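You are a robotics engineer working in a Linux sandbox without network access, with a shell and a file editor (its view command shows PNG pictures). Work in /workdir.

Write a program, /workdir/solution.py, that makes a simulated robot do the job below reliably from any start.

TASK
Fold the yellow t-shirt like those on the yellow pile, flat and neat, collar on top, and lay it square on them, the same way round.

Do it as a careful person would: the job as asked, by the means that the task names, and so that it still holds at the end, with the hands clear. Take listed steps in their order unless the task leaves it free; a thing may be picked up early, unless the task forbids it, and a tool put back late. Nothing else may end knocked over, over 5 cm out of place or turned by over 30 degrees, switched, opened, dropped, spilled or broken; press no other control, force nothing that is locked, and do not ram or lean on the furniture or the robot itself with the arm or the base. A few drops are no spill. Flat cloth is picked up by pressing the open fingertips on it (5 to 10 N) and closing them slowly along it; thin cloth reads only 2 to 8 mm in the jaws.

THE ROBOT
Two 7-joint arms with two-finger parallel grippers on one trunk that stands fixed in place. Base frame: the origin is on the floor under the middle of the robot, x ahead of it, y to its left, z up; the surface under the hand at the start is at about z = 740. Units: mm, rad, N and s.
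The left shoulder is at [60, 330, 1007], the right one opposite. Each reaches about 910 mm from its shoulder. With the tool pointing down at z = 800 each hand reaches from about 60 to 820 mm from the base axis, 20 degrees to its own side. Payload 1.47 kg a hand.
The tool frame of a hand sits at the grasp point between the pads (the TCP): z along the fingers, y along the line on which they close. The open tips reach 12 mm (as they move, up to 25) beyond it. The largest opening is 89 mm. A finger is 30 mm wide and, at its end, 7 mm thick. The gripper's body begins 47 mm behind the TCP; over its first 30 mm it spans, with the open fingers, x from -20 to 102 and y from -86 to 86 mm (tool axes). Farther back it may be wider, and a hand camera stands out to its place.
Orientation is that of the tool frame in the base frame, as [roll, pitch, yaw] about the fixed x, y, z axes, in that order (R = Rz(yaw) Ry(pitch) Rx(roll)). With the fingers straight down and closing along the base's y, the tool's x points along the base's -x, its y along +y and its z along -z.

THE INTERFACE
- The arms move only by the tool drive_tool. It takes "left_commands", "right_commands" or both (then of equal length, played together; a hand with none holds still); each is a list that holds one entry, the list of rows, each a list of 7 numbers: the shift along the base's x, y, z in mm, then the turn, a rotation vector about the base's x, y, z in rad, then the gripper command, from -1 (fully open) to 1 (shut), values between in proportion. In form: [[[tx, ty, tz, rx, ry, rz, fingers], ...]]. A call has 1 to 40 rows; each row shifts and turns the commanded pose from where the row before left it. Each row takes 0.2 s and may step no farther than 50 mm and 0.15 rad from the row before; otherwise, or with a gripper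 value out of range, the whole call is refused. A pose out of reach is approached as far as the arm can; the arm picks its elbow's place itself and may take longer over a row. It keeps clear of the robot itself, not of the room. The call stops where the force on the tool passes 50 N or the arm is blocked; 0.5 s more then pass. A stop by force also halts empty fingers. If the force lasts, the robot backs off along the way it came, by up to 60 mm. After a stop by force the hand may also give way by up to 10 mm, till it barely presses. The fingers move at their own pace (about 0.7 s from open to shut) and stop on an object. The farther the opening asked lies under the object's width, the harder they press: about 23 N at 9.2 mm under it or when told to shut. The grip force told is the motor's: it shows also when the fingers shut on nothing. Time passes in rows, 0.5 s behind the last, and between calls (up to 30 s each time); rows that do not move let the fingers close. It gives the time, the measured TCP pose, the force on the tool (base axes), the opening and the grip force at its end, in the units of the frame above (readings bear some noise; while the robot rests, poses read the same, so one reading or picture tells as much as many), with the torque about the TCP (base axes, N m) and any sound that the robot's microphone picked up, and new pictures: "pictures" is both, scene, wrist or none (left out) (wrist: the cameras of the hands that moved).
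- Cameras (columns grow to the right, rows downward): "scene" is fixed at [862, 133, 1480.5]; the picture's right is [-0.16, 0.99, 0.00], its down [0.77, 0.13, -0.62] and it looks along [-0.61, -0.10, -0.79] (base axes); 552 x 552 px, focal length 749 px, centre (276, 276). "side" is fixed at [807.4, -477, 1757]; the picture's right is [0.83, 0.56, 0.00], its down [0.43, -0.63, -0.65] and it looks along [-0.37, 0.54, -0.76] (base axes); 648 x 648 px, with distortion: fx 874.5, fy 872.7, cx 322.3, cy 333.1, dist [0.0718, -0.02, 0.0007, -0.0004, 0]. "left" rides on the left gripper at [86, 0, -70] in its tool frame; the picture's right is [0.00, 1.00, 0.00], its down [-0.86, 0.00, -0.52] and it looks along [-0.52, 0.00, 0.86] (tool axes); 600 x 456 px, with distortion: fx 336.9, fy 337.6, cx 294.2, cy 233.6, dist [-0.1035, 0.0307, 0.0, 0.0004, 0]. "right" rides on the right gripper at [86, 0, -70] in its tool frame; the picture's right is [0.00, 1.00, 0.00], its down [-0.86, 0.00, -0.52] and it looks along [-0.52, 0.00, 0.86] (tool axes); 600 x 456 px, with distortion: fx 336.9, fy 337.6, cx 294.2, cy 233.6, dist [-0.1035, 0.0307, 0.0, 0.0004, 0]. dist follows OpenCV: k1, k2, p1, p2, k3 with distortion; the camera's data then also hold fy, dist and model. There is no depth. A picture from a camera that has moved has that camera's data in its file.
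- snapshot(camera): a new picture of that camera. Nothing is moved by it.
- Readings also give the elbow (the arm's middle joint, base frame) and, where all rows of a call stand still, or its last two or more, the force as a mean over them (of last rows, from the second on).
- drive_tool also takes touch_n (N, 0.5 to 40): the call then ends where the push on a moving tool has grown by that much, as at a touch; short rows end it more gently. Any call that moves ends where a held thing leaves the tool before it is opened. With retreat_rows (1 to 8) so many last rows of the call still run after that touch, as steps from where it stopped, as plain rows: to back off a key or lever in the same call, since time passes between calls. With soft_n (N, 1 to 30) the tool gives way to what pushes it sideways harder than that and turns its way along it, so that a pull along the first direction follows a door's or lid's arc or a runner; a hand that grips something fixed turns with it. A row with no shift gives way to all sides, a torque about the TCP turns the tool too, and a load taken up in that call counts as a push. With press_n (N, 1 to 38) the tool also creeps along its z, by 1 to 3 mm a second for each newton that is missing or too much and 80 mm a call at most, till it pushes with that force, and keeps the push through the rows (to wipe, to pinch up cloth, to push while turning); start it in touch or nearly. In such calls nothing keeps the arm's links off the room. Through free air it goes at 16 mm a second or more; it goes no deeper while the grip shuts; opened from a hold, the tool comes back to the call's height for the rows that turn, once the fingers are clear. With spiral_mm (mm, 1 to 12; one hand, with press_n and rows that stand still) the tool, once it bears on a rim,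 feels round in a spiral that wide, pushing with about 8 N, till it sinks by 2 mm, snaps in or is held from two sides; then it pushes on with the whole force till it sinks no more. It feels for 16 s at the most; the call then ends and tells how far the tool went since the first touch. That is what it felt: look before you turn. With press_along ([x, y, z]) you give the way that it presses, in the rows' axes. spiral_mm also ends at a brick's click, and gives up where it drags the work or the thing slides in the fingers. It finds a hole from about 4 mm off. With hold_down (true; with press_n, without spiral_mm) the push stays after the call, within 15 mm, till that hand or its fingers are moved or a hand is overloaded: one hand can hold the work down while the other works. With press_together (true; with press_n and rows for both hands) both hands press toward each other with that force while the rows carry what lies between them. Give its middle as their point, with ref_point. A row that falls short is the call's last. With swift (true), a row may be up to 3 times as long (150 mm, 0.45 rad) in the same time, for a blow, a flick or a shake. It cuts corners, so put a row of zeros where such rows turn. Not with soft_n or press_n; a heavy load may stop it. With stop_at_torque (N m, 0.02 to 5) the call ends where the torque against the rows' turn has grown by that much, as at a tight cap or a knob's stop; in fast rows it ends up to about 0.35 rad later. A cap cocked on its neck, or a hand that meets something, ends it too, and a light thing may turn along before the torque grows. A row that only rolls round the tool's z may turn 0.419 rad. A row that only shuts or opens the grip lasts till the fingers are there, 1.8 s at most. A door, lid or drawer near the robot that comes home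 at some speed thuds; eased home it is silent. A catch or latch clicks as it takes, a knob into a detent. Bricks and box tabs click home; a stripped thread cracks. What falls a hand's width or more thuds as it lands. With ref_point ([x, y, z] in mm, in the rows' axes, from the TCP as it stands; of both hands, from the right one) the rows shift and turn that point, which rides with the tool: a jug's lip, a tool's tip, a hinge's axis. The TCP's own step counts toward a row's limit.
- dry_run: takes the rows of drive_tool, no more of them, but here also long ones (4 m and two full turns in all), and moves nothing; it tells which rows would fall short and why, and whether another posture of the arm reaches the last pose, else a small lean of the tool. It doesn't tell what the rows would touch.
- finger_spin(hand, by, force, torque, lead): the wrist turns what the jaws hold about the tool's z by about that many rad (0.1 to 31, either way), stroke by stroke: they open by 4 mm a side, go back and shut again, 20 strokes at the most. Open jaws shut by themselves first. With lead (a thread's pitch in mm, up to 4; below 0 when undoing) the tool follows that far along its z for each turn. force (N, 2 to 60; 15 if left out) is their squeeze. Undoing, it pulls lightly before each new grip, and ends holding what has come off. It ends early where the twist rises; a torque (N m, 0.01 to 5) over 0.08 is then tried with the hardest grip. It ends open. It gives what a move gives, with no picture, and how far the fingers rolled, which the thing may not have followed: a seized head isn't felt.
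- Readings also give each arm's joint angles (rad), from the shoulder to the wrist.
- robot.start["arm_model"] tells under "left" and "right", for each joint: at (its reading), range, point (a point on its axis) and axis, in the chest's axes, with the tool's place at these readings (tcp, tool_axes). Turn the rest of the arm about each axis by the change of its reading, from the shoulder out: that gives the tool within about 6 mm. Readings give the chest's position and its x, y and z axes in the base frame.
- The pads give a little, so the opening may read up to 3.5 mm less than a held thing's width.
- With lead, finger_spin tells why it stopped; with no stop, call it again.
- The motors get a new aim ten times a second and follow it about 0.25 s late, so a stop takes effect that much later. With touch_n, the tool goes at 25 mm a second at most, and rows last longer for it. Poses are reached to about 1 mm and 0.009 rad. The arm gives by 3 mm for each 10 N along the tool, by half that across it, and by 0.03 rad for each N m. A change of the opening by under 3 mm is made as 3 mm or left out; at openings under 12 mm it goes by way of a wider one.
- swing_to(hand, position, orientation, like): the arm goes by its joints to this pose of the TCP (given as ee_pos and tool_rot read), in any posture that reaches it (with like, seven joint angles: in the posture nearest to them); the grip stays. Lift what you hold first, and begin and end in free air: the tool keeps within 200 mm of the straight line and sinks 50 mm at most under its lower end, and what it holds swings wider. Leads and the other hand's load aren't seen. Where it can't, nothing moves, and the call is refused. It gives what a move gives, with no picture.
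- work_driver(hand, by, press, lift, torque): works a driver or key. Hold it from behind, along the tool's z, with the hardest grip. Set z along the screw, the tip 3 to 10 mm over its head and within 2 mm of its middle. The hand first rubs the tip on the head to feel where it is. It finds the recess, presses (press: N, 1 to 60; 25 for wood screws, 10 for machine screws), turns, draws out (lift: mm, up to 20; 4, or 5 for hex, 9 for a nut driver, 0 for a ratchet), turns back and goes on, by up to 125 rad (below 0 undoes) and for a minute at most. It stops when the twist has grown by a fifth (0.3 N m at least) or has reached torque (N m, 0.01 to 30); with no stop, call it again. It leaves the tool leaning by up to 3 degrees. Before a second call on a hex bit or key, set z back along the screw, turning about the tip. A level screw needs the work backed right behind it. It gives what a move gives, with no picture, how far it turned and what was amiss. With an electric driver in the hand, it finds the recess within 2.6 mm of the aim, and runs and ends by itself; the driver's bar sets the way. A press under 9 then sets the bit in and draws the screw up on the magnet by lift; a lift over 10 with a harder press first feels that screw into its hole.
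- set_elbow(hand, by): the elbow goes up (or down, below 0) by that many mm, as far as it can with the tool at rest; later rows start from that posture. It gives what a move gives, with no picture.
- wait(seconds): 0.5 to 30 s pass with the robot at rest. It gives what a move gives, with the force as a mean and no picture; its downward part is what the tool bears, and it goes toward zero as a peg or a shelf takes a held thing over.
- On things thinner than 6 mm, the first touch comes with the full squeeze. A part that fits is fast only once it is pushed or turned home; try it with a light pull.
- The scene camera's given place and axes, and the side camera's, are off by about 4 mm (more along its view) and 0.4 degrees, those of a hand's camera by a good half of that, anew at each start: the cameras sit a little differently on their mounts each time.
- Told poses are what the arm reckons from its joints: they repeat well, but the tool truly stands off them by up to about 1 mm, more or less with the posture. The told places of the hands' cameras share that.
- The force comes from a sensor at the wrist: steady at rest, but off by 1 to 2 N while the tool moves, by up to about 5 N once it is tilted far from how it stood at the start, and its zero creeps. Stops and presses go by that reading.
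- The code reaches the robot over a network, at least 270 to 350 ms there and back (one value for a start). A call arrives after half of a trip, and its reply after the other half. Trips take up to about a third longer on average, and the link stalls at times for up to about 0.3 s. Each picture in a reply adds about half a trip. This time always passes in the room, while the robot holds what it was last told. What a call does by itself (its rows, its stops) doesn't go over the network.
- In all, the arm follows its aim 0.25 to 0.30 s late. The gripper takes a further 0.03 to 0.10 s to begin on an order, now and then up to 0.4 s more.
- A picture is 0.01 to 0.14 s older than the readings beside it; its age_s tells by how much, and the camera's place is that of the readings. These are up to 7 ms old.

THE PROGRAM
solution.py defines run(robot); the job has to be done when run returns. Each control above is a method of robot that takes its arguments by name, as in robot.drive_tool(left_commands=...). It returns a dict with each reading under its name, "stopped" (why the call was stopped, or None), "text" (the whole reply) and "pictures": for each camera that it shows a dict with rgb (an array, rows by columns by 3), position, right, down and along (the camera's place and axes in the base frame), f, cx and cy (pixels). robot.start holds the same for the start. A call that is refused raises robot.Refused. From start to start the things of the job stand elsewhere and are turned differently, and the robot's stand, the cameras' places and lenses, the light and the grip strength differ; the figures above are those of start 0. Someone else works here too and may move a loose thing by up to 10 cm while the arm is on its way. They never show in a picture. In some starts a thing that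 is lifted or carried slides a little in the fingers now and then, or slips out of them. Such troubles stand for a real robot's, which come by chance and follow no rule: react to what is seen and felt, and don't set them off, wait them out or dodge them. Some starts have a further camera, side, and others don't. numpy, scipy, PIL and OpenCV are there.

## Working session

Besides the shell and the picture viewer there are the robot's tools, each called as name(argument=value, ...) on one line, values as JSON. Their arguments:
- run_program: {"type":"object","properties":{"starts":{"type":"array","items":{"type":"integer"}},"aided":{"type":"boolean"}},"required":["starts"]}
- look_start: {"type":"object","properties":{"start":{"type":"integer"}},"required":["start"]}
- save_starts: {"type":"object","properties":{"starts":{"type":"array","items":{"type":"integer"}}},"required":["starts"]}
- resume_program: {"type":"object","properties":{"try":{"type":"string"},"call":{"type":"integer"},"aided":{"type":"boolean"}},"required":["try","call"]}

Start 0 reads:
t: 0.0
left_ee_pos: [400.7, 231.3, 1079.5]
left_tool_rot: [-3.142, 0.0, -3.141]
left_force: [0.0, 0.0, 0.0]
left_torque: [0.0, 0.0, 0.0]
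left_gripper_width: 88.7
left_finger_force: 0.1
left_joint angles: [0.63, -0.438, -0.272, 2.124, -0.115, 1.443, -2.744]
left_elbow: [5.1, 388.1, 1294.2]
right_ee_pos: [442.7, -135.5, 997.8]
right_tool_rot: [3.141, 0.0, 3.141]
right_force: [0.0, 0.0, 0.0]
right_torque: [0.0, 0.0, 0.0]
right_gripper_width: 88.7
right_finger_force: 0.0
right_joint angles: [0.923, -0.169, -0.426, 2.117, -0.075, 1.178, -2.609]
right_elbow: [76.0, -345.2, 1304.0]
chest position: [0.1, 0.0, 1006.8]
chest axes: [[1.0, 0.0, 0.0], [0.0, 1.0, 0.0], [0.0, 0.0, 1.0]]
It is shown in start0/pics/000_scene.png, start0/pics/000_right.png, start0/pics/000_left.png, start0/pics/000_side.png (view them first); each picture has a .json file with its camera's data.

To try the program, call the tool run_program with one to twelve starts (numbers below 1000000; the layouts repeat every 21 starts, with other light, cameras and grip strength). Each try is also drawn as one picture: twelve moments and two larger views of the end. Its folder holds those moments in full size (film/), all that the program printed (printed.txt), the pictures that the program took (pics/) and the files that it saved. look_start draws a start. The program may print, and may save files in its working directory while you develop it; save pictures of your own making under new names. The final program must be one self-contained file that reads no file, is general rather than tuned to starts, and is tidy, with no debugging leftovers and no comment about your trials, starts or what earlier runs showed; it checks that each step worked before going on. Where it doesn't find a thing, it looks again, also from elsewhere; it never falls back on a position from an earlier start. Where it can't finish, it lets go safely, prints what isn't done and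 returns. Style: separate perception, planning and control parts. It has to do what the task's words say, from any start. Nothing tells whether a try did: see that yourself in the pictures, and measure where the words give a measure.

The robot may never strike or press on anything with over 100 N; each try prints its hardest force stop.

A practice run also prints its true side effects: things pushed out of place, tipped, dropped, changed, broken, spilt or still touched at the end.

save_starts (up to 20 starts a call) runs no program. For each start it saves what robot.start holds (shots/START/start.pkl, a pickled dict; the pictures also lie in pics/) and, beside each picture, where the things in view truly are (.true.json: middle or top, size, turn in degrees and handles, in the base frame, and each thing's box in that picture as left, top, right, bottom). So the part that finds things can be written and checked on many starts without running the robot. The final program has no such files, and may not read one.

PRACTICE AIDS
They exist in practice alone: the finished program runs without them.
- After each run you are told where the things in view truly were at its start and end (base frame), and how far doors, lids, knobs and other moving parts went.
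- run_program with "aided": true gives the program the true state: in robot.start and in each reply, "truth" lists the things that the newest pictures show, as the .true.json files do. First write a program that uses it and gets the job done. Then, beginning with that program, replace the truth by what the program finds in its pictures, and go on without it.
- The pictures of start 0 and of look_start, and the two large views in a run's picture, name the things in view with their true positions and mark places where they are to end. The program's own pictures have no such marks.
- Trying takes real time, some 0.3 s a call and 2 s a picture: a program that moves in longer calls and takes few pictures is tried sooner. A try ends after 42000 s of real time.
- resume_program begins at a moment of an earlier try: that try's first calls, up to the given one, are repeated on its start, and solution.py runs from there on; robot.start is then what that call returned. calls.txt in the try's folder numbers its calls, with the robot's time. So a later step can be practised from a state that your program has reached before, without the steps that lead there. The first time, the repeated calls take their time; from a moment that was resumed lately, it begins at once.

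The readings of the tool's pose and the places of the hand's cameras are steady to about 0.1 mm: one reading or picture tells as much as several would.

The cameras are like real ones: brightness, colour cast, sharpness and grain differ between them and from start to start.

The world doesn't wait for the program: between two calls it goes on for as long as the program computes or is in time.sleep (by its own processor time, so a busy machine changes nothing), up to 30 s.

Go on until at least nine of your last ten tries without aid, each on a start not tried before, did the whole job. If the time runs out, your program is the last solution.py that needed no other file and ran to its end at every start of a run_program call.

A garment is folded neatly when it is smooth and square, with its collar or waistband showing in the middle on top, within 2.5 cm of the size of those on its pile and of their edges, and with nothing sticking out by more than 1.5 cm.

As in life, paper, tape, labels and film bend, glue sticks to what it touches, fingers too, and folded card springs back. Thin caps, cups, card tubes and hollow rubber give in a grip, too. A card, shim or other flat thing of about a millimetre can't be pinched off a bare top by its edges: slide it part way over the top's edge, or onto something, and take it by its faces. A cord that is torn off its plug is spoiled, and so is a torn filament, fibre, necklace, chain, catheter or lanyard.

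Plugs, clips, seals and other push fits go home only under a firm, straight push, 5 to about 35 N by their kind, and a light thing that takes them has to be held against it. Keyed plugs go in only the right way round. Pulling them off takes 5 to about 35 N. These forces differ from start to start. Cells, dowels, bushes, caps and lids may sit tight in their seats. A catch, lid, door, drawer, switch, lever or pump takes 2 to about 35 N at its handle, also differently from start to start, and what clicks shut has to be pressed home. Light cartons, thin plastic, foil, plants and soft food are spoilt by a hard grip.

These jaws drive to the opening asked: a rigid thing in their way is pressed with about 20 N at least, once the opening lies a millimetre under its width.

```bash
cd /workdir; ls -laR . | head -50; cat start0/pics/*.json; nproc; free -g; python3 -c "import sys,cv2,scipy,numpy;print(sys.version,cv2.__version__,scipy.__version__,numpy.__version__)"; pip list 2>/dev/null
```

```text
.:
total 16
drwxr-xr-x  4 agent agent 4096 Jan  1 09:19 .
drwxr-xr-x 22 root  root  4096 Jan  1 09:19 ..
drwxr-xr-x  2 agent agent 4096 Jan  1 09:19 pics
drwxr-xr-x  3 agent agent 4096 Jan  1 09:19 start0

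./pics:
total 8
drwxr-xr-x 2 agent agent 4096 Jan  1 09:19 .
drwxr-xr-x 4 agent agent 4096 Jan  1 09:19 ..

./start0:
total 12
drwxr-xr-x 3 agent agent 4096 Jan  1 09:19 .
drwxr-xr-x 4 agent agent 4096 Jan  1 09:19 ..
drwxr-xr-x 2 agent agent 4096 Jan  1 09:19 pics

./start0/pics:
total 1620
drwxr-xr-x 2 agent agent   4096 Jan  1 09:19 .
drwxr-xr-x 3 agent agent   4096 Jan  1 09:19 ..
-rw-r--r-- 1 agent agent    269 Jan  1  1970 000_left.json
-rw-r--r-- 1 agent agent 319307 Jan  1  1970 000_left.png
-rw-r--r-- 1 agent agent    270 Jan  1  1970 000_right.json
-rw-r--r-- 1 agent agent 343466 Jan  1  1970 000_right.png
-rw-r--r-- 1 agent agent    195 Jan  1  1970 000_scene.json
-rw-r--r-- 1 agent agent 388818 Jan  1  1970 000_scene.png
-rw-r--r-- 1 agent agent    272 Jan  1  1970 000_side.json
-rw-r--r-- 1 agent agent 581248 Jan  1  1970 000_side.png
{"position": [315.3, 231.3, 1149.1], "right": [-0.0011, 1.0, -0.0004], "down": [0.8566, 0.0011, 0.5159], "along": [0.5159, 0.0003, -0.8566], "f": 336.9, "cx": 294.2, "cy": 233.6, "fy": 337.6, "dist": [-0.1035, 0.0307, 0.0, 0.0004, 0], "model": "radial", "age_s": 0.029}{"position": [355.1, -134.7, 1068.4], "right": [-0.0008, 1.0, -0.0002], "down": [0.8563, 0.0008, 0.5165], "along": [0.5165, 0.0002, -0.8563], "f": 336.9, "cx": 294.2, "cy": 233.6, "fy": 337.6, "dist": [-0.1035, 0.0307, 0.0, 0.0004, 0], "model": "radial", "age_s": 0.031}{"position": [862.0, 133.0, 1480.5], "right": [-0.1645, 0.9864, 0.0], "down": [0.7744, 0.1292, -0.6194], "along": [-0.611, -0.1019, -0.7851], "f": 748.9, "cx": 276.0, "cy": 276.0, "age_s": 0.025}{"position": [807.4, -477.0, 1757.0], "right": [0.8254, 0.5646, 0.0], "down": [0.4299, -0.6285, -0.6482], "along": [-0.3659, 0.535, -0.7615], "f": 874.5, "cx": 322.3, "cy": 333.1, "fy": 872.7, "dist": [0.0718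, -0.02, 0.0007, -0.0004, 0], "model": "radial", "age_s": 0.055}2
               total        used        free      shared  buff/cache   available
Mem:               3           0           3           0           0           3
Swap:              0           0           0
3.13.15 (main, Aug  5 2026, 12:25:43) [GCC 15.3.0] 4.12.0 1.16.1 2.3.5
```

View /workdir/start0/pics/000_scene.png

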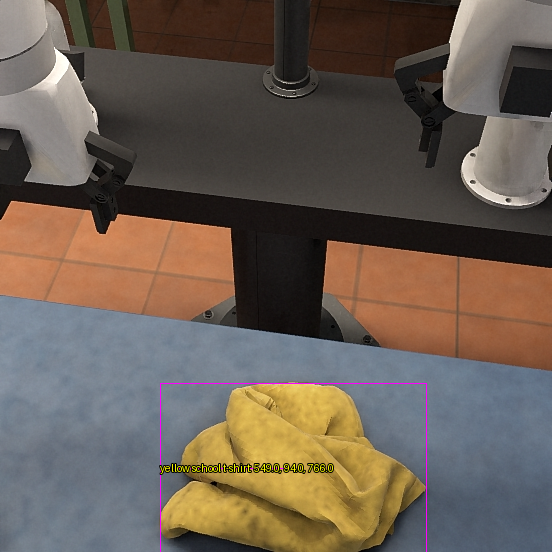

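View /workdir/start0/pics/000_side.png

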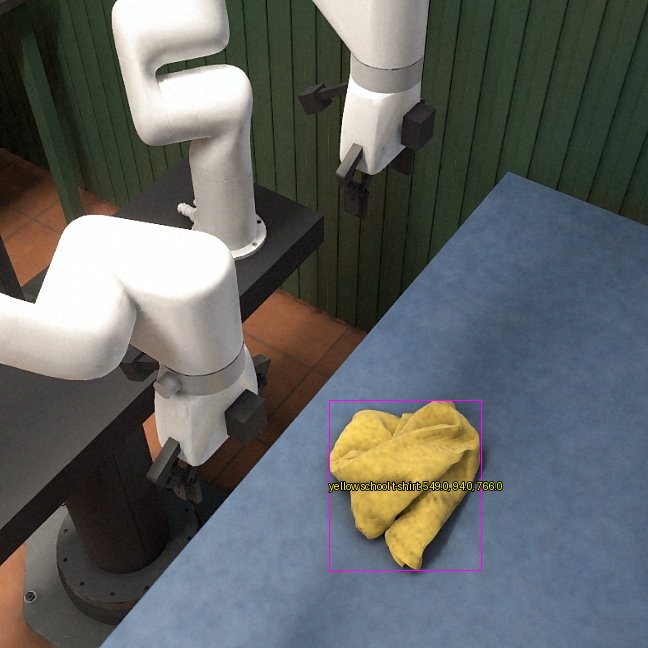

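View /workdir/start0/pics/000_left.png

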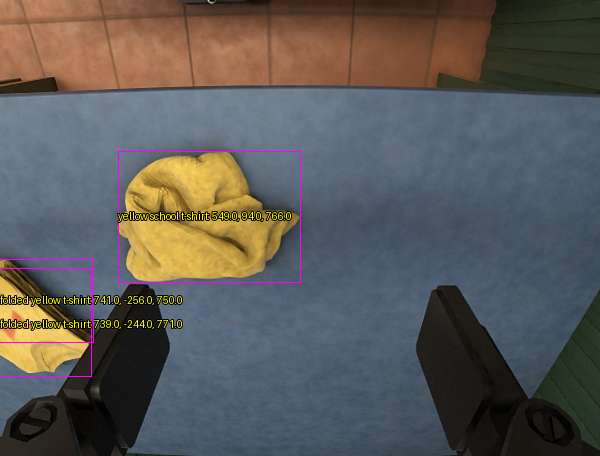

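View /workdir/start0/pics/000_right.png

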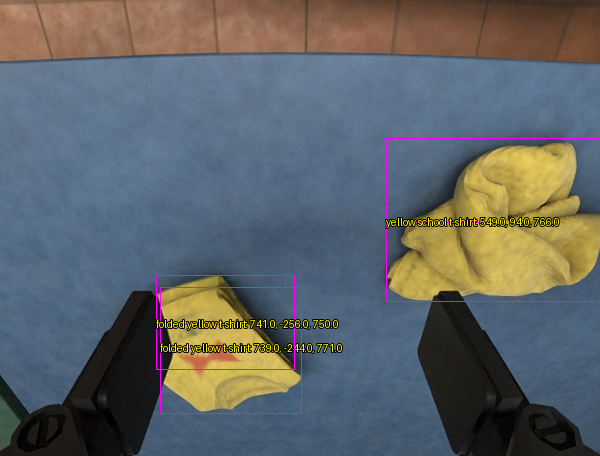

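save_starts(starts=[0,1,2,3,4,5,6,7,8,9,10,11,12,13,14,15,16,17,18,19])

```text
shots/0: start.pkl, pics/000_scene.true.json, pics/000_right.true.json, pics/000_left.true.json, pics/000_side.true.json
shots/1: start.pkl, pics/000_scene.true.json, pics/000_right.true.json, pics/000_left.true.json, pics/000_side.true.json
shots/2: start.pkl, pics/000_scene.true.json, pics/000_right.true.json, pics/000_left.true.json, pics/000_side.true.json
shots/3: start.pkl, pics/000_scene.true.json, pics/000_right.true.json, pics/000_left.true.json, pics/000_side.true.json
shots/4: start.pkl, pics/000_scene.true.json, pics/000_right.true.json, pics/000_left.true.json, pics/000_side.true.json
shots/5: start.pkl, pics/000_scene.true.json, pics/000_right.true.json, pics/000_left.true.json, pics/000_side.true.json
shots/6: start.pkl, pics/000_scene.true.json, pics/000_right.true.json, pics/000_left.true.json, pics/000_side.true.json
shots/7: start.pkl, pics/000_scene.true.json, pics/000_right.true.json, pics/000_left.true.json, pics/000_side.true.json
shots/8: start.pkl, pics/000_scene.true.json, pics/000_right.true.json, pics/000_left.true.json, pics/000_side.true.json
shots/9: start.pkl, pics/000_scene.true.json, pics/000_right.true.json, pics/000_left.true.json, pics/000_side.true.json
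shots/10: start.pkl, pics/000_scene.true.json, pics/000_right.true.json, pics/000_left.true.json, pics/000_side.true.json
shots/11: start.pkl, pics/000_scene.true.json, pics/000_right.true.json, pics/000_left.true.json, pics/000_side.true.json
shots/12: start.pkl, pics/000_scene.true.json, pics/000_right.true.json, pics/000_left.true.json, pics/000_side.true.json
shots/13: start.pkl, pics/000_scene.true.json, pics/000_right.true.json, pics/000_left.true.json, pics/000_side.true.json
shots/14: start.pkl, pics/000_scene.true.json, pics/000_right.true.json, pics/000_left.true.json, pics/000_side.true.json
shots/15: start.pkl, pics/000_scene.true.json, pics/000_right.true.json, pics/000_left.true.json, pics/000_side.true.json
shots/16: start.pkl, pics/000_scene.true.json, pics/000_right.true.json, pics/000_left.true.json, pics/000_side.true.json
shots/17: start.pkl, pics/000_scene.true.json, pics/000_right.true.json, pics/000_left.true.json, pics/000_side.true.json
shots/18: start.pkl, pics/000_scene.true.json, pics/000_right.true.json, pics/000_left.true.json, pics/000_side.true.json
shots/19: start.pkl, pics/000_scene.true.json, pics/000_right.true.json, pics/000_left.true.json, pics/000_side.true.json
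```

look_start(start=1)

```text
t: 0.0
left_ee_pos: [378.9, 100.9, 1089.9]
left_tool_rot: [-3.141, 0.002, -3.14]
left_force: [0.0, 0.0, 0.0]
left_torque: [0.0, 0.0, 0.0]
left_gripper_width: 88.9
left_finger_force: 0.0
left_joint angles: [0.883, -0.297, -0.218, 1.984, -0.065, 1.445, -2.457]
left_elbow: [45.1, 365.9, 1301.9]
right_ee_pos: [357.7, -160.3, 1088.5]
right_tool_rot: [-3.14, 0.0, 3.14]
right_force: [0.0, 0.0, 0.0]
right_torque: [0.0, 0.0, 0.0]
right_gripper_width: 88.9
right_finger_force: 0.0
right_joint angles: [1.112, -0.518, -0.44, 2.122, -0.215, 1.497, -2.4]
right_elbow: [34.1, -433.2, 1285.0]
chest position: [0.0, -0.1, 1007.2]
chest axes: [[1.0, 0.0, 0.0], [0.0, 1.0, 0.0], [0.0, 0.0, 1.0]]
pictures: runs/002_start1/pics/000_scene.png, runs/002_start1/pics/000_right.png, runs/002_start1/pics/000_left.png, runs/002_start1/pics/000_side.png
```

```bash
cd /workdir; cat shots/0/pics/000_right.true.json; echo; python3 -c "
import pickle,numpy as np
s=pickle.load(open('shots/0/start.pkl','rb'))
for k,v in s.items():
    if k=='pictures':
        for c,p in v.items(): print(c,{a:(b if a!='rgb' else b.shape) for a,b in p.items()})
    else: print(k,':',v)
"
python3 - <<'E'
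import json,glob,pickle
for i in range(20):
    d={}
    for f in glob.glob(f'shots/{i}/pics/*.true.json'):
        j=json.load(open(f))
        for t in (j if isinstance(j,list) else j.get('things',j)):
            d[json.dumps({k:v for k,v in t.items() if k not in('box',)})]=1
    s=pickle.load(open(f'shots/{i}/start.pkl','rb'))
    print(i,s['pictures']['scene']['position'],s['pictures']['scene']['f'],s['pictures']['side']['position'])
    for k in d: print('   ',k)
E
```

```text
{"time_s": 0.0, "things": [{"name": "yellow school t-shirt", "centre": [549.0, 94.0, 766.0], "corners": [[629.0, -15.0, 747.0], [603.0, 195.0, 748.0], [446.0, 150.0, 745.0], [473.0, 29.0, 771.0]], "top_z": 813.0, "own_corners": [[565.0, 84.0, 741.0], [543.0, 147.0, 741.0], [528.0, 186.0, 745.0], [600.0, 9.0, 741.0]], "lies_open": 0.24, "neck": [570.0, 207.0, 741.0], "box": [386, 138, 606, 301]}, {"name": "folded yellow t-shirt", "centre": [739.0, -244.0, 771.0], "size": [189.0, 229.0, 21.0], "yaw": -61.0, "tilt": 0, "foot_top_z": [761.0, 782.0], "box": [160, 287, 301, 413]}, {"name": "folded yellow t-shirt", "centre": [741.0, -256.0, 750.0], "size": [189.0, 229.0, 21.0], "yaw": -64.0, "tilt": 0, "foot_top_z": [738.0, 762.0], "box": [156, 275, 294, 369]}]}
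stopped : None
text : t: 0.0
left_ee_pos: [400.7, 231.3, 1079.5]
left_tool_rot: [-3.142, 0.0, -3.141]
left_force: [0.0, 0.0, 0.0]
left_torque: [0.0, 0.0, 0.0]
left_gripper_width: 88.7
left_finger_force: 0.1
left_joint angles: [0.63, -0.438, -0.272, 2.124, -0.115, 1.443, -2.744]
left_elbow: [5.1, 388.1, 1294.2]
right_ee_pos: [442.7, -135.5, 997.8]
right_tool_rot: [3.141, 0.0, 3.141]
right_force: [0.0, 0.0, 0.0]
right_torque: [0.0, 0.0, 0.0]
right_gripper_width: 88.7
right_finger_force: 0.0
right_joint angles: [0.923, -0.169, -0.426, 2.117, -0.075, 1.178, -2.609]
right_elbow: [76.0, -345.2, 1304.0]
chest position: [0.1, 0.0, 1006.8]
chest axes: [[1.0, 0.0, 0.0], [0.0, 1.0, 0.0], [0.0, 0.0, 1.0]]
t : 0.0
left_ee_pos : [400.7, 231.3, 1079.5]
left_tool_rot : [-3.142, 0.0, -3.141]
left_force : [0.0, 0.0, 0.0]
left_torque : [0.0, 0.0, 0.0]
left_gripper_width : 88.7
left_finger_force : 0.1
left_joint angles : [0.63, -0.438, -0.272, 2.124, -0.115, 1.443, -2.744]
left_elbow : [5.1, 388.1, 1294.2]
right_ee_pos : [442.7, -135.5, 997.8]
right_tool_rot : [3.141, 0.0, 3.141]
right_force : [0.0, 0.0, 0.0]
right_torque : [0.0, 0.0, 0.0]
right_gripper_width : 88.7
right_finger_force : 0.0
right_joint angles : [0.923, -0.169, -0.426, 2.117, -0.075, 1.178, -2.609]
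right_elbow : [76.0, -345.2, 1304.0]
chest position : [0.1, 0.0, 1006.8]
chest axes : [[1.0, 0.0, 0.0], [0.0, 1.0, 0.0], [0.0, 0.0, 1.0]]
scene {'position': array([ 862. ,  133. , 1480.5]), 'right': array([-0.1645,  0.9864,  0.    ]), 'down': array([ 0.7744,  0.1292, -0.6194]), 'along': array([-0.611 , -0.1019, -0.7851]), 'f': 748.9, 'cx': 276.0, 'cy': 276.0, 'age_s': 0.025, 'rgb': (552, 552, 3)}
right {'position': array([ 355.1, -134.7, 1068.4]), 'right': array([-8.e-04,  1.e+00, -2.e-04]), 'down': array([8.563e-01, 8.000e-04, 5.165e-01]), 'along': array([ 5.165e-01,  2.000e-04, -8.563e-01]), 'f': 336.9, 'cx': 294.2, 'cy': 233.6, 'fy': 337.6, 'dist': array([-0.1035,  0.0307,  0.    ,  0.0004,  0.    ]), 'model': 'radial', 'age_s': 0.031, 'rgb': (456, 600, 3)}
left {'position': array([ 315.3,  231.3, 1149.1]), 'right': array([-1.1e-03,  1.0e+00, -4.0e-04]), 'down': array([0.8566, 0.0011, 0.5159]), 'along': array([ 5.159e-01,  3.000e-04, -8.566e-01]), 'f': 336.9, 'cx': 294.2, 'cy': 233.6, 'fy': 337.6, 'dist': array([-0.1035,  0.0307,  0.    ,  0.0004,  0.    ]), 'model': 'radial', 'age_s': 0.029, 'rgb': (456, 600, 3)}
side {'position': array([ 807.4, -477. , 1757. ]), 'right': array([0.8254, 0.5646, 0.    ]), 'down': array([ 0.4299, -0.6285, -0.6482]), 'along': array([-0.3659,  0.535 , -0.7615]), 'f': 874.5, 'cx': 322.3, 'cy': 333.1, 'fy': 872.7, 'dist': array([ 0.0718, -0.02  ,  0.0007, -0.0004,  0.    ]), 'model': 'radial', 'age_s': 0.055, 'rgb': (648, 648, 3)}
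arm_model : {'left': {'at': [0.63006, -0.43773, -0.27227, 2.12354, -0.11502, 1.44269, -2.74436], 'range': [[-3.05433, 3.05433], [-2.02458, 2.05949], [-3.05433, 3.05433], [-0.05236, 3.15905], [-3.05433, 3.05433], [-1.65806, 3.10669], [-3.05433, 3.05433]], 'point': [[60.0, 330.0, 0.0], [60.0, 330.0, 0.0], [-40.4, 403.2, 265.4], [5.0, 387.6, 286.8], [330.7, 260.6, 319.3], [330.7, 260.6, 319.3], [400.8, 231.2, 222.3]], 'axis': [[0.0, 0.0, -1.0], [0.5892, 0.808, 0.0], [0.3426, -0.2498, -0.9057], [0.3706, 0.9218, -0.114], [-0.9146, 0.3836, 0.128], [0.3867, 0.9222, -0.0002], [0.0002, 0.0002, 1.0]], 'slides': [False, False, False, False, False, False, False], 'tcp': [400.8, 231.2, 72.5], 'tool_axes': [[-1.0, -0.0001, 0.0002], [-0.0001, 1.0, -0.0002], [-0.0002, -0.0002, -1.0]]}, 'right': {'at': [0.92363, -0.16895, -0.42516, 2.11761, -0.07505, 1.17897, -2.60892], 'range': [[-3.05433, 3.05433], [-2.02458, 2.05949], [-3.05433, 3.05433], [-0.05236, 3.15905], [-3.05433, 3.05433], [-1.65806, 3.10669], [-3.05433, 3.05433]], 'point': [[60.0, -330.0, 0.0], [60.0, -330.0, 0.0], [30.3, -369.3, 288.8], [76.0, -344.8, 296.9], [377.1, -174.1, 237.5], [377.1, -174.1, 237.5], [442.6, -135.5, 140.6]], 'axis': [[0.0, 0.0, 1.0], [-0.7978, 0.6029, 0.0], [-0.1014, -0.1342, 0.9858], [-0.4816, 0.8736, 0.0694], [0.7963, 0.4693, -0.3818], [-0.5077, 0.8615, 0.0001], [0.0001, 0.0001, -1.0]], 'slides': [False, False, False, False, False, False, False], 'tcp': [442.6, -135.4, -9.2], 'tool_axes': [[-1.0, 0.0002, -0.0001], [0.0002, 1.0, 0.0001], [0.0001, 0.0001, -1.0]]}}
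0 [ 862.   133.  1480.5] 748.9 [ 807.4 -477.  1757. ]
    {"name": "yellow school t-shirt", "centre": [549.0, 94.0, 766.0], "corners": [[629.0, -15.0, 747.0], [603.0, 195.0, 748.0], [446.0, 150.0, 745.0], [473.0, 29.0, 771.0]], "top_z": 813.0, "own_corners": [[565.0, 84.0, 741.0], [543.0, 147.0, 741.0], [528.0, 186.0, 745.0], [600.0, 9.0, 741.0]], "lies_open": 0.24, "neck": [570.0, 207.0, 741.0]}
    {"name": "folded yellow t-shirt", "centre": [739.0, -244.0, 771.0], "size": [189.0, 229.0, 21.0], "yaw": -61.0, "tilt": 0, "foot_top_z": [761.0, 782.0]}
    {"name": "folded yellow t-shirt", "centre": [741.0, -256.0, 750.0], "size": [189.0, 229.0, 21.0], "yaw": -64.0, "tilt": 0, "foot_top_z": [738.0, 762.0]}
1 [ 868.5    8.  1355.3] 758.3 [ 388.  -547.6 1355.3]
    {"name": "yellow school t-shirt", "centre": [412.0, -12.0, 766.0], "corners": [[502.0, -112.0, 747.0], [456.0, 94.0, 748.0], [304.0, 34.0, 745.0], [342.0, -84.0, 771.0]], "top_z": 813.0, "own_corners": [[429.0, -20.0, 741.0], [400.0, 40.0, 741.0], [382.0, 78.0, 745.0], [471.0, -91.0, 741.0]], "lies_open": 0.24, "neck": [422.0, 103.0, 741.0]}
    {"name": "folded yellow t-shirt", "centre": [474.0, -332.0, 771.0], "size": [189.0, 229.0, 21.0], "yaw": -69.0, "tilt": 0, "foot_top_z": [761.0, 782.0]}
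    {"name": "folded yellow t-shirt", "centre": [476.0, -339.0, 750.0], "size": [189.0, 229.0, 21.0], "yaw": -71.0, "tilt": 0, "foot_top_z": [738.0, 762.0]}
2 [ 756.9 -264.3 1480.4] 691.7 [ 923.2  645.7 1732.3]
    {"name": "yellow school t-shirt", "centre": [519.0, 5.0, 766.0], "corners": [[615.0, -90.0, 747.0], [556.0, 113.0, 748.0], [408.0, 44.0, 745.0], [454.0, -72.0, 771.0]], "top_z": 813.0, "own_corners": [[536.0, -3.0, 741.0], [504.0, 56.0, 741.0], [483.0, 93.0, 745.0], [582.0, -71.0, 741.0]], "lies_open": 0.24, "neck": [522.0, 120.0, 741.0]}
    {"name": "folded yellow t-shirt", "centre": [520.0, -234.0, 771.0], "size": [189.0, 229.0, 21.0], "yaw": -65.0, "tilt": 0, "foot_top_z": [761.0, 782.0]}
    {"name": "folded yellow t-shirt", "centre": [522.0, -244.0, 750.0], "size": [189.0, 229.0, 21.0], "yaw": -68.0, "tilt": 0, "foot_top_z": [738.0, 762.0]}
3 [ 851.  -163.5 1492.2] 758.3 [ 942.2  400.  1778.1]
    {"name": "yellow school t-shirt", "centre": [612.0, 36.0, 766.0], "corners": [[687.0, 124.0, 748.0], [524.0, 113.0, 745.0], [524.0, -11.0, 771.0], [668.0, -87.0, 747.0]], "top_z": 813.0, "own_corners": [[626.0, 23.0, 741.0], [617.0, 89.0, 741.0], [611.0, 131.0, 745.0], [644.0, -57.0, 741.0]], "lies_open": 0.24, "neck": [657.0, 142.0, 741.0]}
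    {"name": "folded yellow t-shirt", "centre": [668.0, -254.0, 771.0], "size": [189.0, 229.0, 21.0], "yaw": -64.0, "tilt": 0, "foot_top_z": [761.0, 782.0]}
    {"name": "folded yellow t-shirt", "centre": [670.0, -265.0, 750.0], "size": [189.0, 229.0, 21.0], "yaw": -67.0, "tilt": 0, "foot_top_z": [738.0, 762.0]}
4 [1057.4  287.4 1464.2] 678.0 [1161.7  951.8 1502.1]
    {"name": "yellow school t-shirt", "centre": [685.0, 267.0, 766.0], "corners": [[760.0, 354.0, 748.0], [597.0, 344.0, 745.0], [592.0, 227.0, 763.0], [740.0, 144.0, 747.0]], "top_z": 813.0, "own_corners": [[699.0, 254.0, 741.0], [691.0, 320.0, 741.0], [685.0, 362.0, 745.0], [716.0, 173.0, 741.0]], "lies_open": 0.24, "neck": [731.0, 373.0, 741.0]}
    {"name": "folded yellow t-shirt", "centre": [666.0, -83.0, 771.0], "size": [189.0, 229.0, 21.0], "yaw": -121.0, "tilt": 0, "foot_top_z": [761.0, 782.0]}
    {"name": "folded yellow t-shirt", "centre": [658.0, -85.0, 750.0], "size": [189.0, 229.0, 21.0], "yaw": -124.0, "tilt": 0, "foot_top_z": [738.0, 762.0]}
5 [ 902.  -272.4 1262.3] 758.3 [1162.1  219.8 1582.1]
    {"name": "yellow school t-shirt", "centre": [529.0, 17.0, 766.0], "corners": [[640.0, -58.0, 747.0], [546.0, 130.0, 748.0], [413.0, 36.0, 745.0], [478.0, -70.0, 771.0]], "top_z": 813.0, "own_corners": [[547.0, 13.0, 741.0], [505.0, 65.0, 741.0], [478.0, 97.0, 745.0], [605.0, -46.0, 741.0]], "lies_open": 0.24, "neck": [511.0, 131.0, 741.0]}
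    {"name": "folded yellow t-shirt", "centre": [649.0, -370.0, 771.0], "size": [189.0, 229.0, 21.0], "yaw": -73.0, "tilt": 0, "foot_top_z": [761.0, 782.0]}
    {"name": "folded yellow t-shirt", "centre": [651.0, -374.0, 750.0], "size": [189.0, 229.0, 21.0], "yaw": -75.0, "tilt": 0, "foot_top_z": [738.0, 762.0]}
6 [ 961.   475.5 1295.1] 758.3 [ -22.8  647.8 1295.1]
    {"name": "yellow school t-shirt", "centre": [506.0, 222.0, 766.0], "corners": [[632.0, 174.0, 747.0], [496.0, 336.0, 748.0], [389.0, 213.0, 745.0], [477.0, 125.0, 771.0]], "top_z": 813.0, "own_corners": [[525.0, 222.0, 741.0], [472.0, 263.0, 741.0], [438.0, 288.0, 745.0], [595.0, 179.0, 741.0]], "lies_open": 0.24, "neck": [462.0, 328.0, 741.0]}
    {"name": "folded yellow t-shirt", "centre": [587.0, -122.0, 771.0], "size": [189.0, 229.0, 21.0], "yaw": -121.0, "tilt": 0, "foot_top_z": [761.0, 782.0]}
    {"name": "folded yellow t-shirt", "centre": [579.0, -124.0, 750.0], "size": [189.0, 229.0, 21.0], "yaw": -124.0, "tilt": 0, "foot_top_z": [738.0, 762.0]}
7 [ 791.1   30.2 1437. ] 758.3 [ 352.4  559.5 1341.7]
    {"name": "yellow school t-shirt", "centre": [425.0, 92.0, 766.0], "corners": [[499.0, -21.0, 747.0], [485.0, 189.0, 748.0], [326.0, 153.0, 745.0], [345.0, 31.0, 771.0]], "top_z": 813.0, "own_corners": [[441.0, 81.0, 741.0], [422.0, 145.0, 741.0], [409.0, 185.0, 745.0], [471.0, 4.0, 741.0]], "lies_open": 0.24, "neck": [453.0, 203.0, 741.0]}
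    {"name": "folded yellow t-shirt", "centre": [571.0, -250.0, 771.0], "size": [189.0, 229.0, 21.0], "yaw": -73.0, "tilt": 0, "foot_top_z": [761.0, 782.0]}
    {"name": "folded yellow t-shirt", "centre": [573.0, -254.0, 750.0], "size": [189.0, 229.0, 21.0], "yaw": -75.0, "tilt": 0, "foot_top_z": [738.0, 762.0]}
8 [ 945.6  323.3 1411.9] 609.8 [ 738.  -251.1 1435.4]
    {"name": "yellow school t-shirt", "centre": [528.0, 194.0, 766.0], "corners": [[614.0, 91.0, 747.0], [576.0, 298.0, 748.0], [422.0, 244.0, 745.0], [456.0, 124.0, 771.0]], "top_z": 813.0, "own_corners": [[545.0, 185.0, 741.0], [519.0, 247.0, 741.0], [502.0, 285.0, 745.0], [584.0, 113.0, 741.0]], "lies_open": 0.24, "neck": [543.0, 308.0, 741.0]}
    {"name": "folded yellow t-shirt", "centre": [523.0, -263.0, 771.0], "size": [189.0, 229.0, 21.0], "yaw": -105.0, "tilt": 0, "foot_top_z": [761.0, 782.0]}
    {"name": "folded yellow t-shirt", "centre": [519.0, -272.0, 750.0], "size": [189.0, 229.0, 21.0], "yaw": -107.0, "tilt": 0, "foot_top_z": [738.0, 762.0]}
9 [1023.1  556.2 1332.2] 665.0 [ 826.7  -44.8 1509.7]
    {"name": "yellow school t-shirt", "centre": [514.0, 199.0, 766.0], "corners": [[625.0, 122.0, 747.0], [533.0, 312.0, 748.0], [399.0, 219.0, 745.0], [463.0, 113.0, 771.0]], "top_z": 813.0, "own_corners": [[533.0, 195.0, 741.0], [491.0, 247.0, 741.0], [465.0, 280.0, 745.0], [590.0, 135.0, 741.0]], "lies_open": 0.24, "neck": [498.0, 313.0, 741.0]}
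    {"name": "folded yellow t-shirt", "centre": [553.0, -150.0, 771.0], "size": [189.0, 229.0, 21.0], "yaw": -75.0, "tilt": 0, "foot_top_z": [761.0, 782.0]}
    {"name": "folded yellow t-shirt", "centre": [555.0, -153.0, 750.0], "size": [189.0, 229.0, 21.0], "yaw": -77.0, "tilt": 0, "foot_top_z": [738.0, 762.0]}
10 [ -60.4  688.5 1336. ] 758.3 [ 866.8   52.2 1453.1]
    {"name": "yellow school t-shirt", "centre": [499.0, 291.0, 766.0], "corners": [[561.0, 387.0, 748.0], [401.0, 355.0, 745.0], [417.0, 232.0, 771.0], [570.0, 176.0, 747.0]], "top_z": 813.0, "own_corners": [[514.0, 279.0, 741.0], [497.0, 344.0, 741.0], [485.0, 385.0, 745.0], [543.0, 202.0, 741.0]], "lies_open": 0.24, "neck": [529.0, 401.0, 741.0]}
    {"name": "folded yellow t-shirt", "centre": [518.0, -25.0, 771.0], "size": [189.0, 229.0, 21.0], "yaw": -88.0, "tilt": 0, "foot_top_z": [761.0, 782.0]}
    {"name": "folded yellow t-shirt", "centre": [518.0, -33.0, 750.0], "size": [189.0, 229.0, 21.0], "yaw": -91.0, "tilt": 0, "foot_top_z": [738.0, 762.0]}
11 [ 798.   728.6 1316.6] 758.3 [1328.1  316.6 1492.8]
    {"name": "yellow school t-shirt", "centre": [523.0, 223.0, 766.0], "corners": [[611.0, 121.0, 747.0], [570.0, 328.0, 748.0], [417.0, 271.0, 745.0], [452.0, 152.0, 771.0]], "top_z": 813.0, "own_corners": [[540.0, 214.0, 741.0], [513.0, 276.0, 741.0], [495.0, 314.0, 745.0], [581.0, 143.0, 741.0]], "lies_open": 0.24, "neck": [536.0, 337.0, 741.0]}
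    {"name": "folded yellow t-shirt", "centre": [532.0, -122.0, 771.0], "size": [189.0, 229.0, 21.0], "yaw": -69.0, "tilt": 0, "foot_top_z": [761.0, 782.0]}
    {"name": "folded yellow t-shirt", "centre": [534.0, -129.0, 750.0], "size": [189.0, 229.0, 21.0], "yaw": -72.0, "tilt": 0, "foot_top_z": [738.0, 762.0]}
12 [1073.8  376.6 1297.2] 758.3 [ 730.7 -138.4 1482.6]
    {"name": "yellow school t-shirt", "centre": [516.0, 330.0, 766.0], "corners": [[624.0, 249.0, 747.0], [538.0, 442.0, 748.0], [401.0, 354.0, 745.0], [462.0, 245.0, 771.0]], "top_z": 813.0, "own_corners": [[534.0, 325.0, 741.0], [495.0, 379.0, 741.0], [469.0, 412.0, 745.0], [589.0, 263.0, 741.0]], "lies_open": 0.24, "neck": [504.0, 444.0, 741.0]}
    {"name": "folded yellow t-shirt", "centre": [594.0, 60.0, 771.0], "size": [189.0, 229.0, 21.0], "yaw": -78.0, "tilt": 0, "foot_top_z": [761.0, 782.0]}
    {"name": "folded yellow t-shirt", "centre": [596.0, 58.0, 750.0], "size": [189.0, 229.0, 21.0], "yaw": -81.0, "tilt": 0, "foot_top_z": [738.0, 762.0]}
13 [ 830.6 -169.6 1353.9] 733.5 [1023.5  361.4 1613. ]
    {"name": "yellow school t-shirt", "centre": [393.0, 39.0, 766.0], "corners": [[493.0, -50.0, 747.0], [424.0, 149.0, 748.0], [280.0, 73.0, 745.0], [331.0, -41.0, 771.0]], "top_z": 813.0, "own_corners": [[410.0, 33.0, 741.0], [375.0, 90.0, 741.0], [353.0, 125.0, 745.0], [460.0, -33.0, 741.0]], "lies_open": 0.24, "neck": [390.0, 154.0, 741.0]}
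    {"name": "folded yellow t-shirt", "centre": [519.0, -392.0, 771.0], "size": [189.0, 229.0, 21.0], "yaw": -64.0, "tilt": 0, "foot_top_z": [761.0, 782.0]}
    {"name": "folded yellow t-shirt", "centre": [521.0, -403.0, 750.0], "size": [189.0, 229.0, 21.0], "yaw": -66.0, "tilt": 0, "foot_top_z": [738.0, 762.0]}
14 [ 837.6  389.  1443.9] 634.0 [  69.  649. 1444.]
    {"name": "yellow school t-shirt", "centre": [454.0, 303.0, 766.0], "corners": [[565.0, 226.0, 747.0], [473.0, 416.0, 748.0], [339.0, 323.0, 745.0], [403.0, 216.0, 771.0]], "top_z": 813.0, "own_corners": [[473.0, 299.0, 741.0], [431.0, 351.0, 741.0], [405.0, 384.0, 745.0], [530.0, 239.0, 741.0]], "lies_open": 0.24, "neck": [438.0, 417.0, 741.0]}
    {"name": "folded yellow t-shirt", "centre": [582.0, -54.0, 771.0], "size": [189.0, 229.0, 21.0], "yaw": -115.0, "tilt": 0, "foot_top_z": [761.0, 782.0]}
    {"name": "folded yellow t-shirt", "centre": [576.0, -56.0, 750.0], "size": [189.0, 229.0, 21.0], "yaw": -117.0, "tilt": 0, "foot_top_z": [738.0, 762.0]}
15 [ 961.5  259.2 1303.8] 557.4 [1010.8  920.2 1478.3]
    {"name": "yellow school t-shirt", "centre": [413.0, 165.0, 766.0], "corners": [[477.0, 261.0, 748.0], [317.0, 231.0, 745.0], [331.0, 108.0, 771.0], [483.0, 50.0, 747.0]], "top_z": 813.0, "own_corners": [[429.0, 154.0, 741.0], [412.0, 219.0, 741.0], [401.0, 260.0, 745.0], [456.0, 76.0, 741.0]], "lies_open": 0.24, "neck": [445.0, 276.0, 741.0]}
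    {"name": "folded yellow t-shirt", "centre": [578.0, -73.0, 771.0], "size": [189.0, 229.0, 21.0], "yaw": -56.0, "tilt": 0, "foot_top_z": [761.0, 782.0]}
    {"name": "folded yellow t-shirt", "centre": [580.0, -84.0, 750.0], "size": [189.0, 229.0, 21.0], "yaw": -58.0, "tilt": 0, "foot_top_z": [738.0, 762.0]}
16 [  26.6  418.6 1488.2] 758.3 [ 676.6  375.1 1456.3]
    {"name": "yellow school t-shirt", "centre": [391.0, 120.0, 766.0], "corners": [[474.0, 13.0, 747.0], [443.0, 222.0, 748.0], [288.0, 174.0, 745.0], [316.0, 53.0, 771.0]], "top_z": 813.0, "own_corners": [[408.0, 110.0, 741.0], [384.0, 173.0, 741.0], [369.0, 212.0, 745.0], [444.0, 36.0, 741.0]], "lies_open": 0.24, "neck": [410.0, 233.0, 741.0]}
    {"name": "folded yellow t-shirt", "centre": [521.0, -201.0, 771.0], "size": [189.0, 229.0, 21.0], "yaw": -95.0, "tilt": 0, "foot_top_z": [761.0, 782.0]}
    {"name": "folded yellow t-shirt", "centre": [519.0, -214.0, 750.0], "size": [189.0, 229.0, 21.0], "yaw": -97.0, "tilt": 0, "foot_top_z": [738.0, 762.0]}
17 [ 938.  -275.6 1417.7] 568.4 [ -79.5 -584.5 1423.9]
    {"name": "yellow school t-shirt", "centre": [389.0, -152.0, 766.0], "corners": [[484.0, -247.0, 747.0], [427.0, -44.0, 748.0], [279.0, -112.0, 745.0], [323.0, -228.0, 771.0]], "top_z": 813.0, "own_corners": [[406.0, -160.0, 741.0], [374.0, -101.0, 741.0], [354.0, -64.0, 745.0], [452.0, -228.0, 741.0]], "lies_open": 0.24, "neck": [393.0, -38.0, 741.0]}
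    {"name": "folded yellow t-shirt", "centre": [585.0, -488.0, 771.0], "size": [189.0, 229.0, 21.0], "yaw": -118.0, "tilt": 0, "foot_top_z": [761.0, 782.0]}
    {"name": "folded yellow t-shirt", "centre": [578.0, -490.0, 750.0], "size": [189.0, 229.0, 21.0], "yaw": -121.0, "tilt": 0, "foot_top_z": [738.0, 762.0]}
18 [1094.2   41.9 1314.1] 638.7 [ 738.5 -767.3 1351.1]
    {"name": "yellow school t-shirt", "centre": [619.0, -165.0, 766.0], "corners": [[696.0, -275.0, 747.0], [675.0, -66.0, 748.0], [517.0, -107.0, 745.0], [541.0, -229.0, 771.0]], "top_z": 813.0, "own_corners": [[635.0, -176.0, 741.0], [614.0, -112.0, 741.0], [600.0, -72.0, 745.0], [668.0, -251.0, 741.0]], "lies_open": 0.24, "neck": [642.0, -53.0, 741.0]}
    {"name": "folded yellow t-shirt", "centre": [660.0, -584.0, 771.0], "size": [189.0, 229.0, 21.0], "yaw": -120.0, "tilt": 0, "foot_top_z": [761.0, 782.0]}
    {"name": "folded yellow t-shirt", "centre": [653.0, -586.0, 750.0], "size": [189.0, 229.0, 21.0], "yaw": -122.0, "tilt": 0, "foot_top_z": [738.0, 762.0]}
19 [ 818.8 -149.9 1512.9] 758.3 [ 855.9  791.8 1334. ]
    {"name": "yellow school t-shirt", "centre": [660.0, 253.0, 766.0], "corners": [[735.0, 341.0, 748.0], [572.0, 330.0, 745.0], [572.0, 206.0, 771.0], [715.0, 130.0, 747.0]], "top_z": 813.0, "own_corners": [[674.0, 240.0, 741.0], [666.0, 307.0, 741.0], [660.0, 348.0, 745.0], [692.0, 160.0, 741.0]], "lies_open": 0.24, "neck": [705.0, 359.0, 741.0]}
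    {"name": "folded yellow t-shirt", "centre": [668.0, 37.0, 771.0], "size": [189.0, 229.0, 21.0], "yaw": -114.0, "tilt": 0, "foot_top_z": [761.0, 782.0]}
    {"name": "folded yellow t-shirt", "centre": [662.0, 35.0, 750.0], "size": [189.0, 229.0, 21.0], "yaw": -116.0, "tilt": 0, "foot_top_z": [738.0, 762.0]}
```

```bash
cd /workdir; mkdir -p dev view; cat > dev/mont.py <<'E'
import pickle,numpy as np,cv2,sys
def mont(ims,cols,w=None,labels=None):
    if w is None: w=max(i.shape[1] for i in ims)
    ims=[cv2.resize(i,(w,int(i.shape[0]*w/i.shape[1])),interpolation=cv2.INTER_AREA) for i in ims]
    h=max(i.shape[0] for i in ims)
    rows=(len(ims)+cols-1)//cols
    out=np.zeros((rows*h,cols*w,3),np.uint8)
    for k,i in enumerate(ims):
        i=i.copy()
        if labels: 
            cv2.putText(i,str(labels[k]),(4,16),0,0.5,(0,0,0),3);cv2.putText(i,str(labels[k]),(4,16),0,0.5,(255,255,255),1)
        out[k//cols*h:k//cols*h+i.shape[0],k%cols*w:k%cols*w+w]=i
    return out
if __name__=='__main__':
    out=sys.argv[1];cols=int(sys.argv[2]);w=int(sys.argv[3]);fs=sys.argv[4:]
    cv2.imwrite(out,mont([cv2.imread(f) for f in fs],cols,w,[f.split('/')[-1][:-4] for f in fs]))
E
python3 - <<'E'
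import sys;sys.path.insert(0,'dev')
from mont import *
for cam in ['scene','side','left','right']:
    ims=[pickle.load(open(f'shots/{i}/start.pkl','rb'))['pictures'][cam]['rgb'][...,::-1] for i in range(20)]
    cv2.imwrite(f'view/all_{cam}.png',mont(ims,5,380,list(map(str,range(20)))))
E
```

```text
(no output)
```

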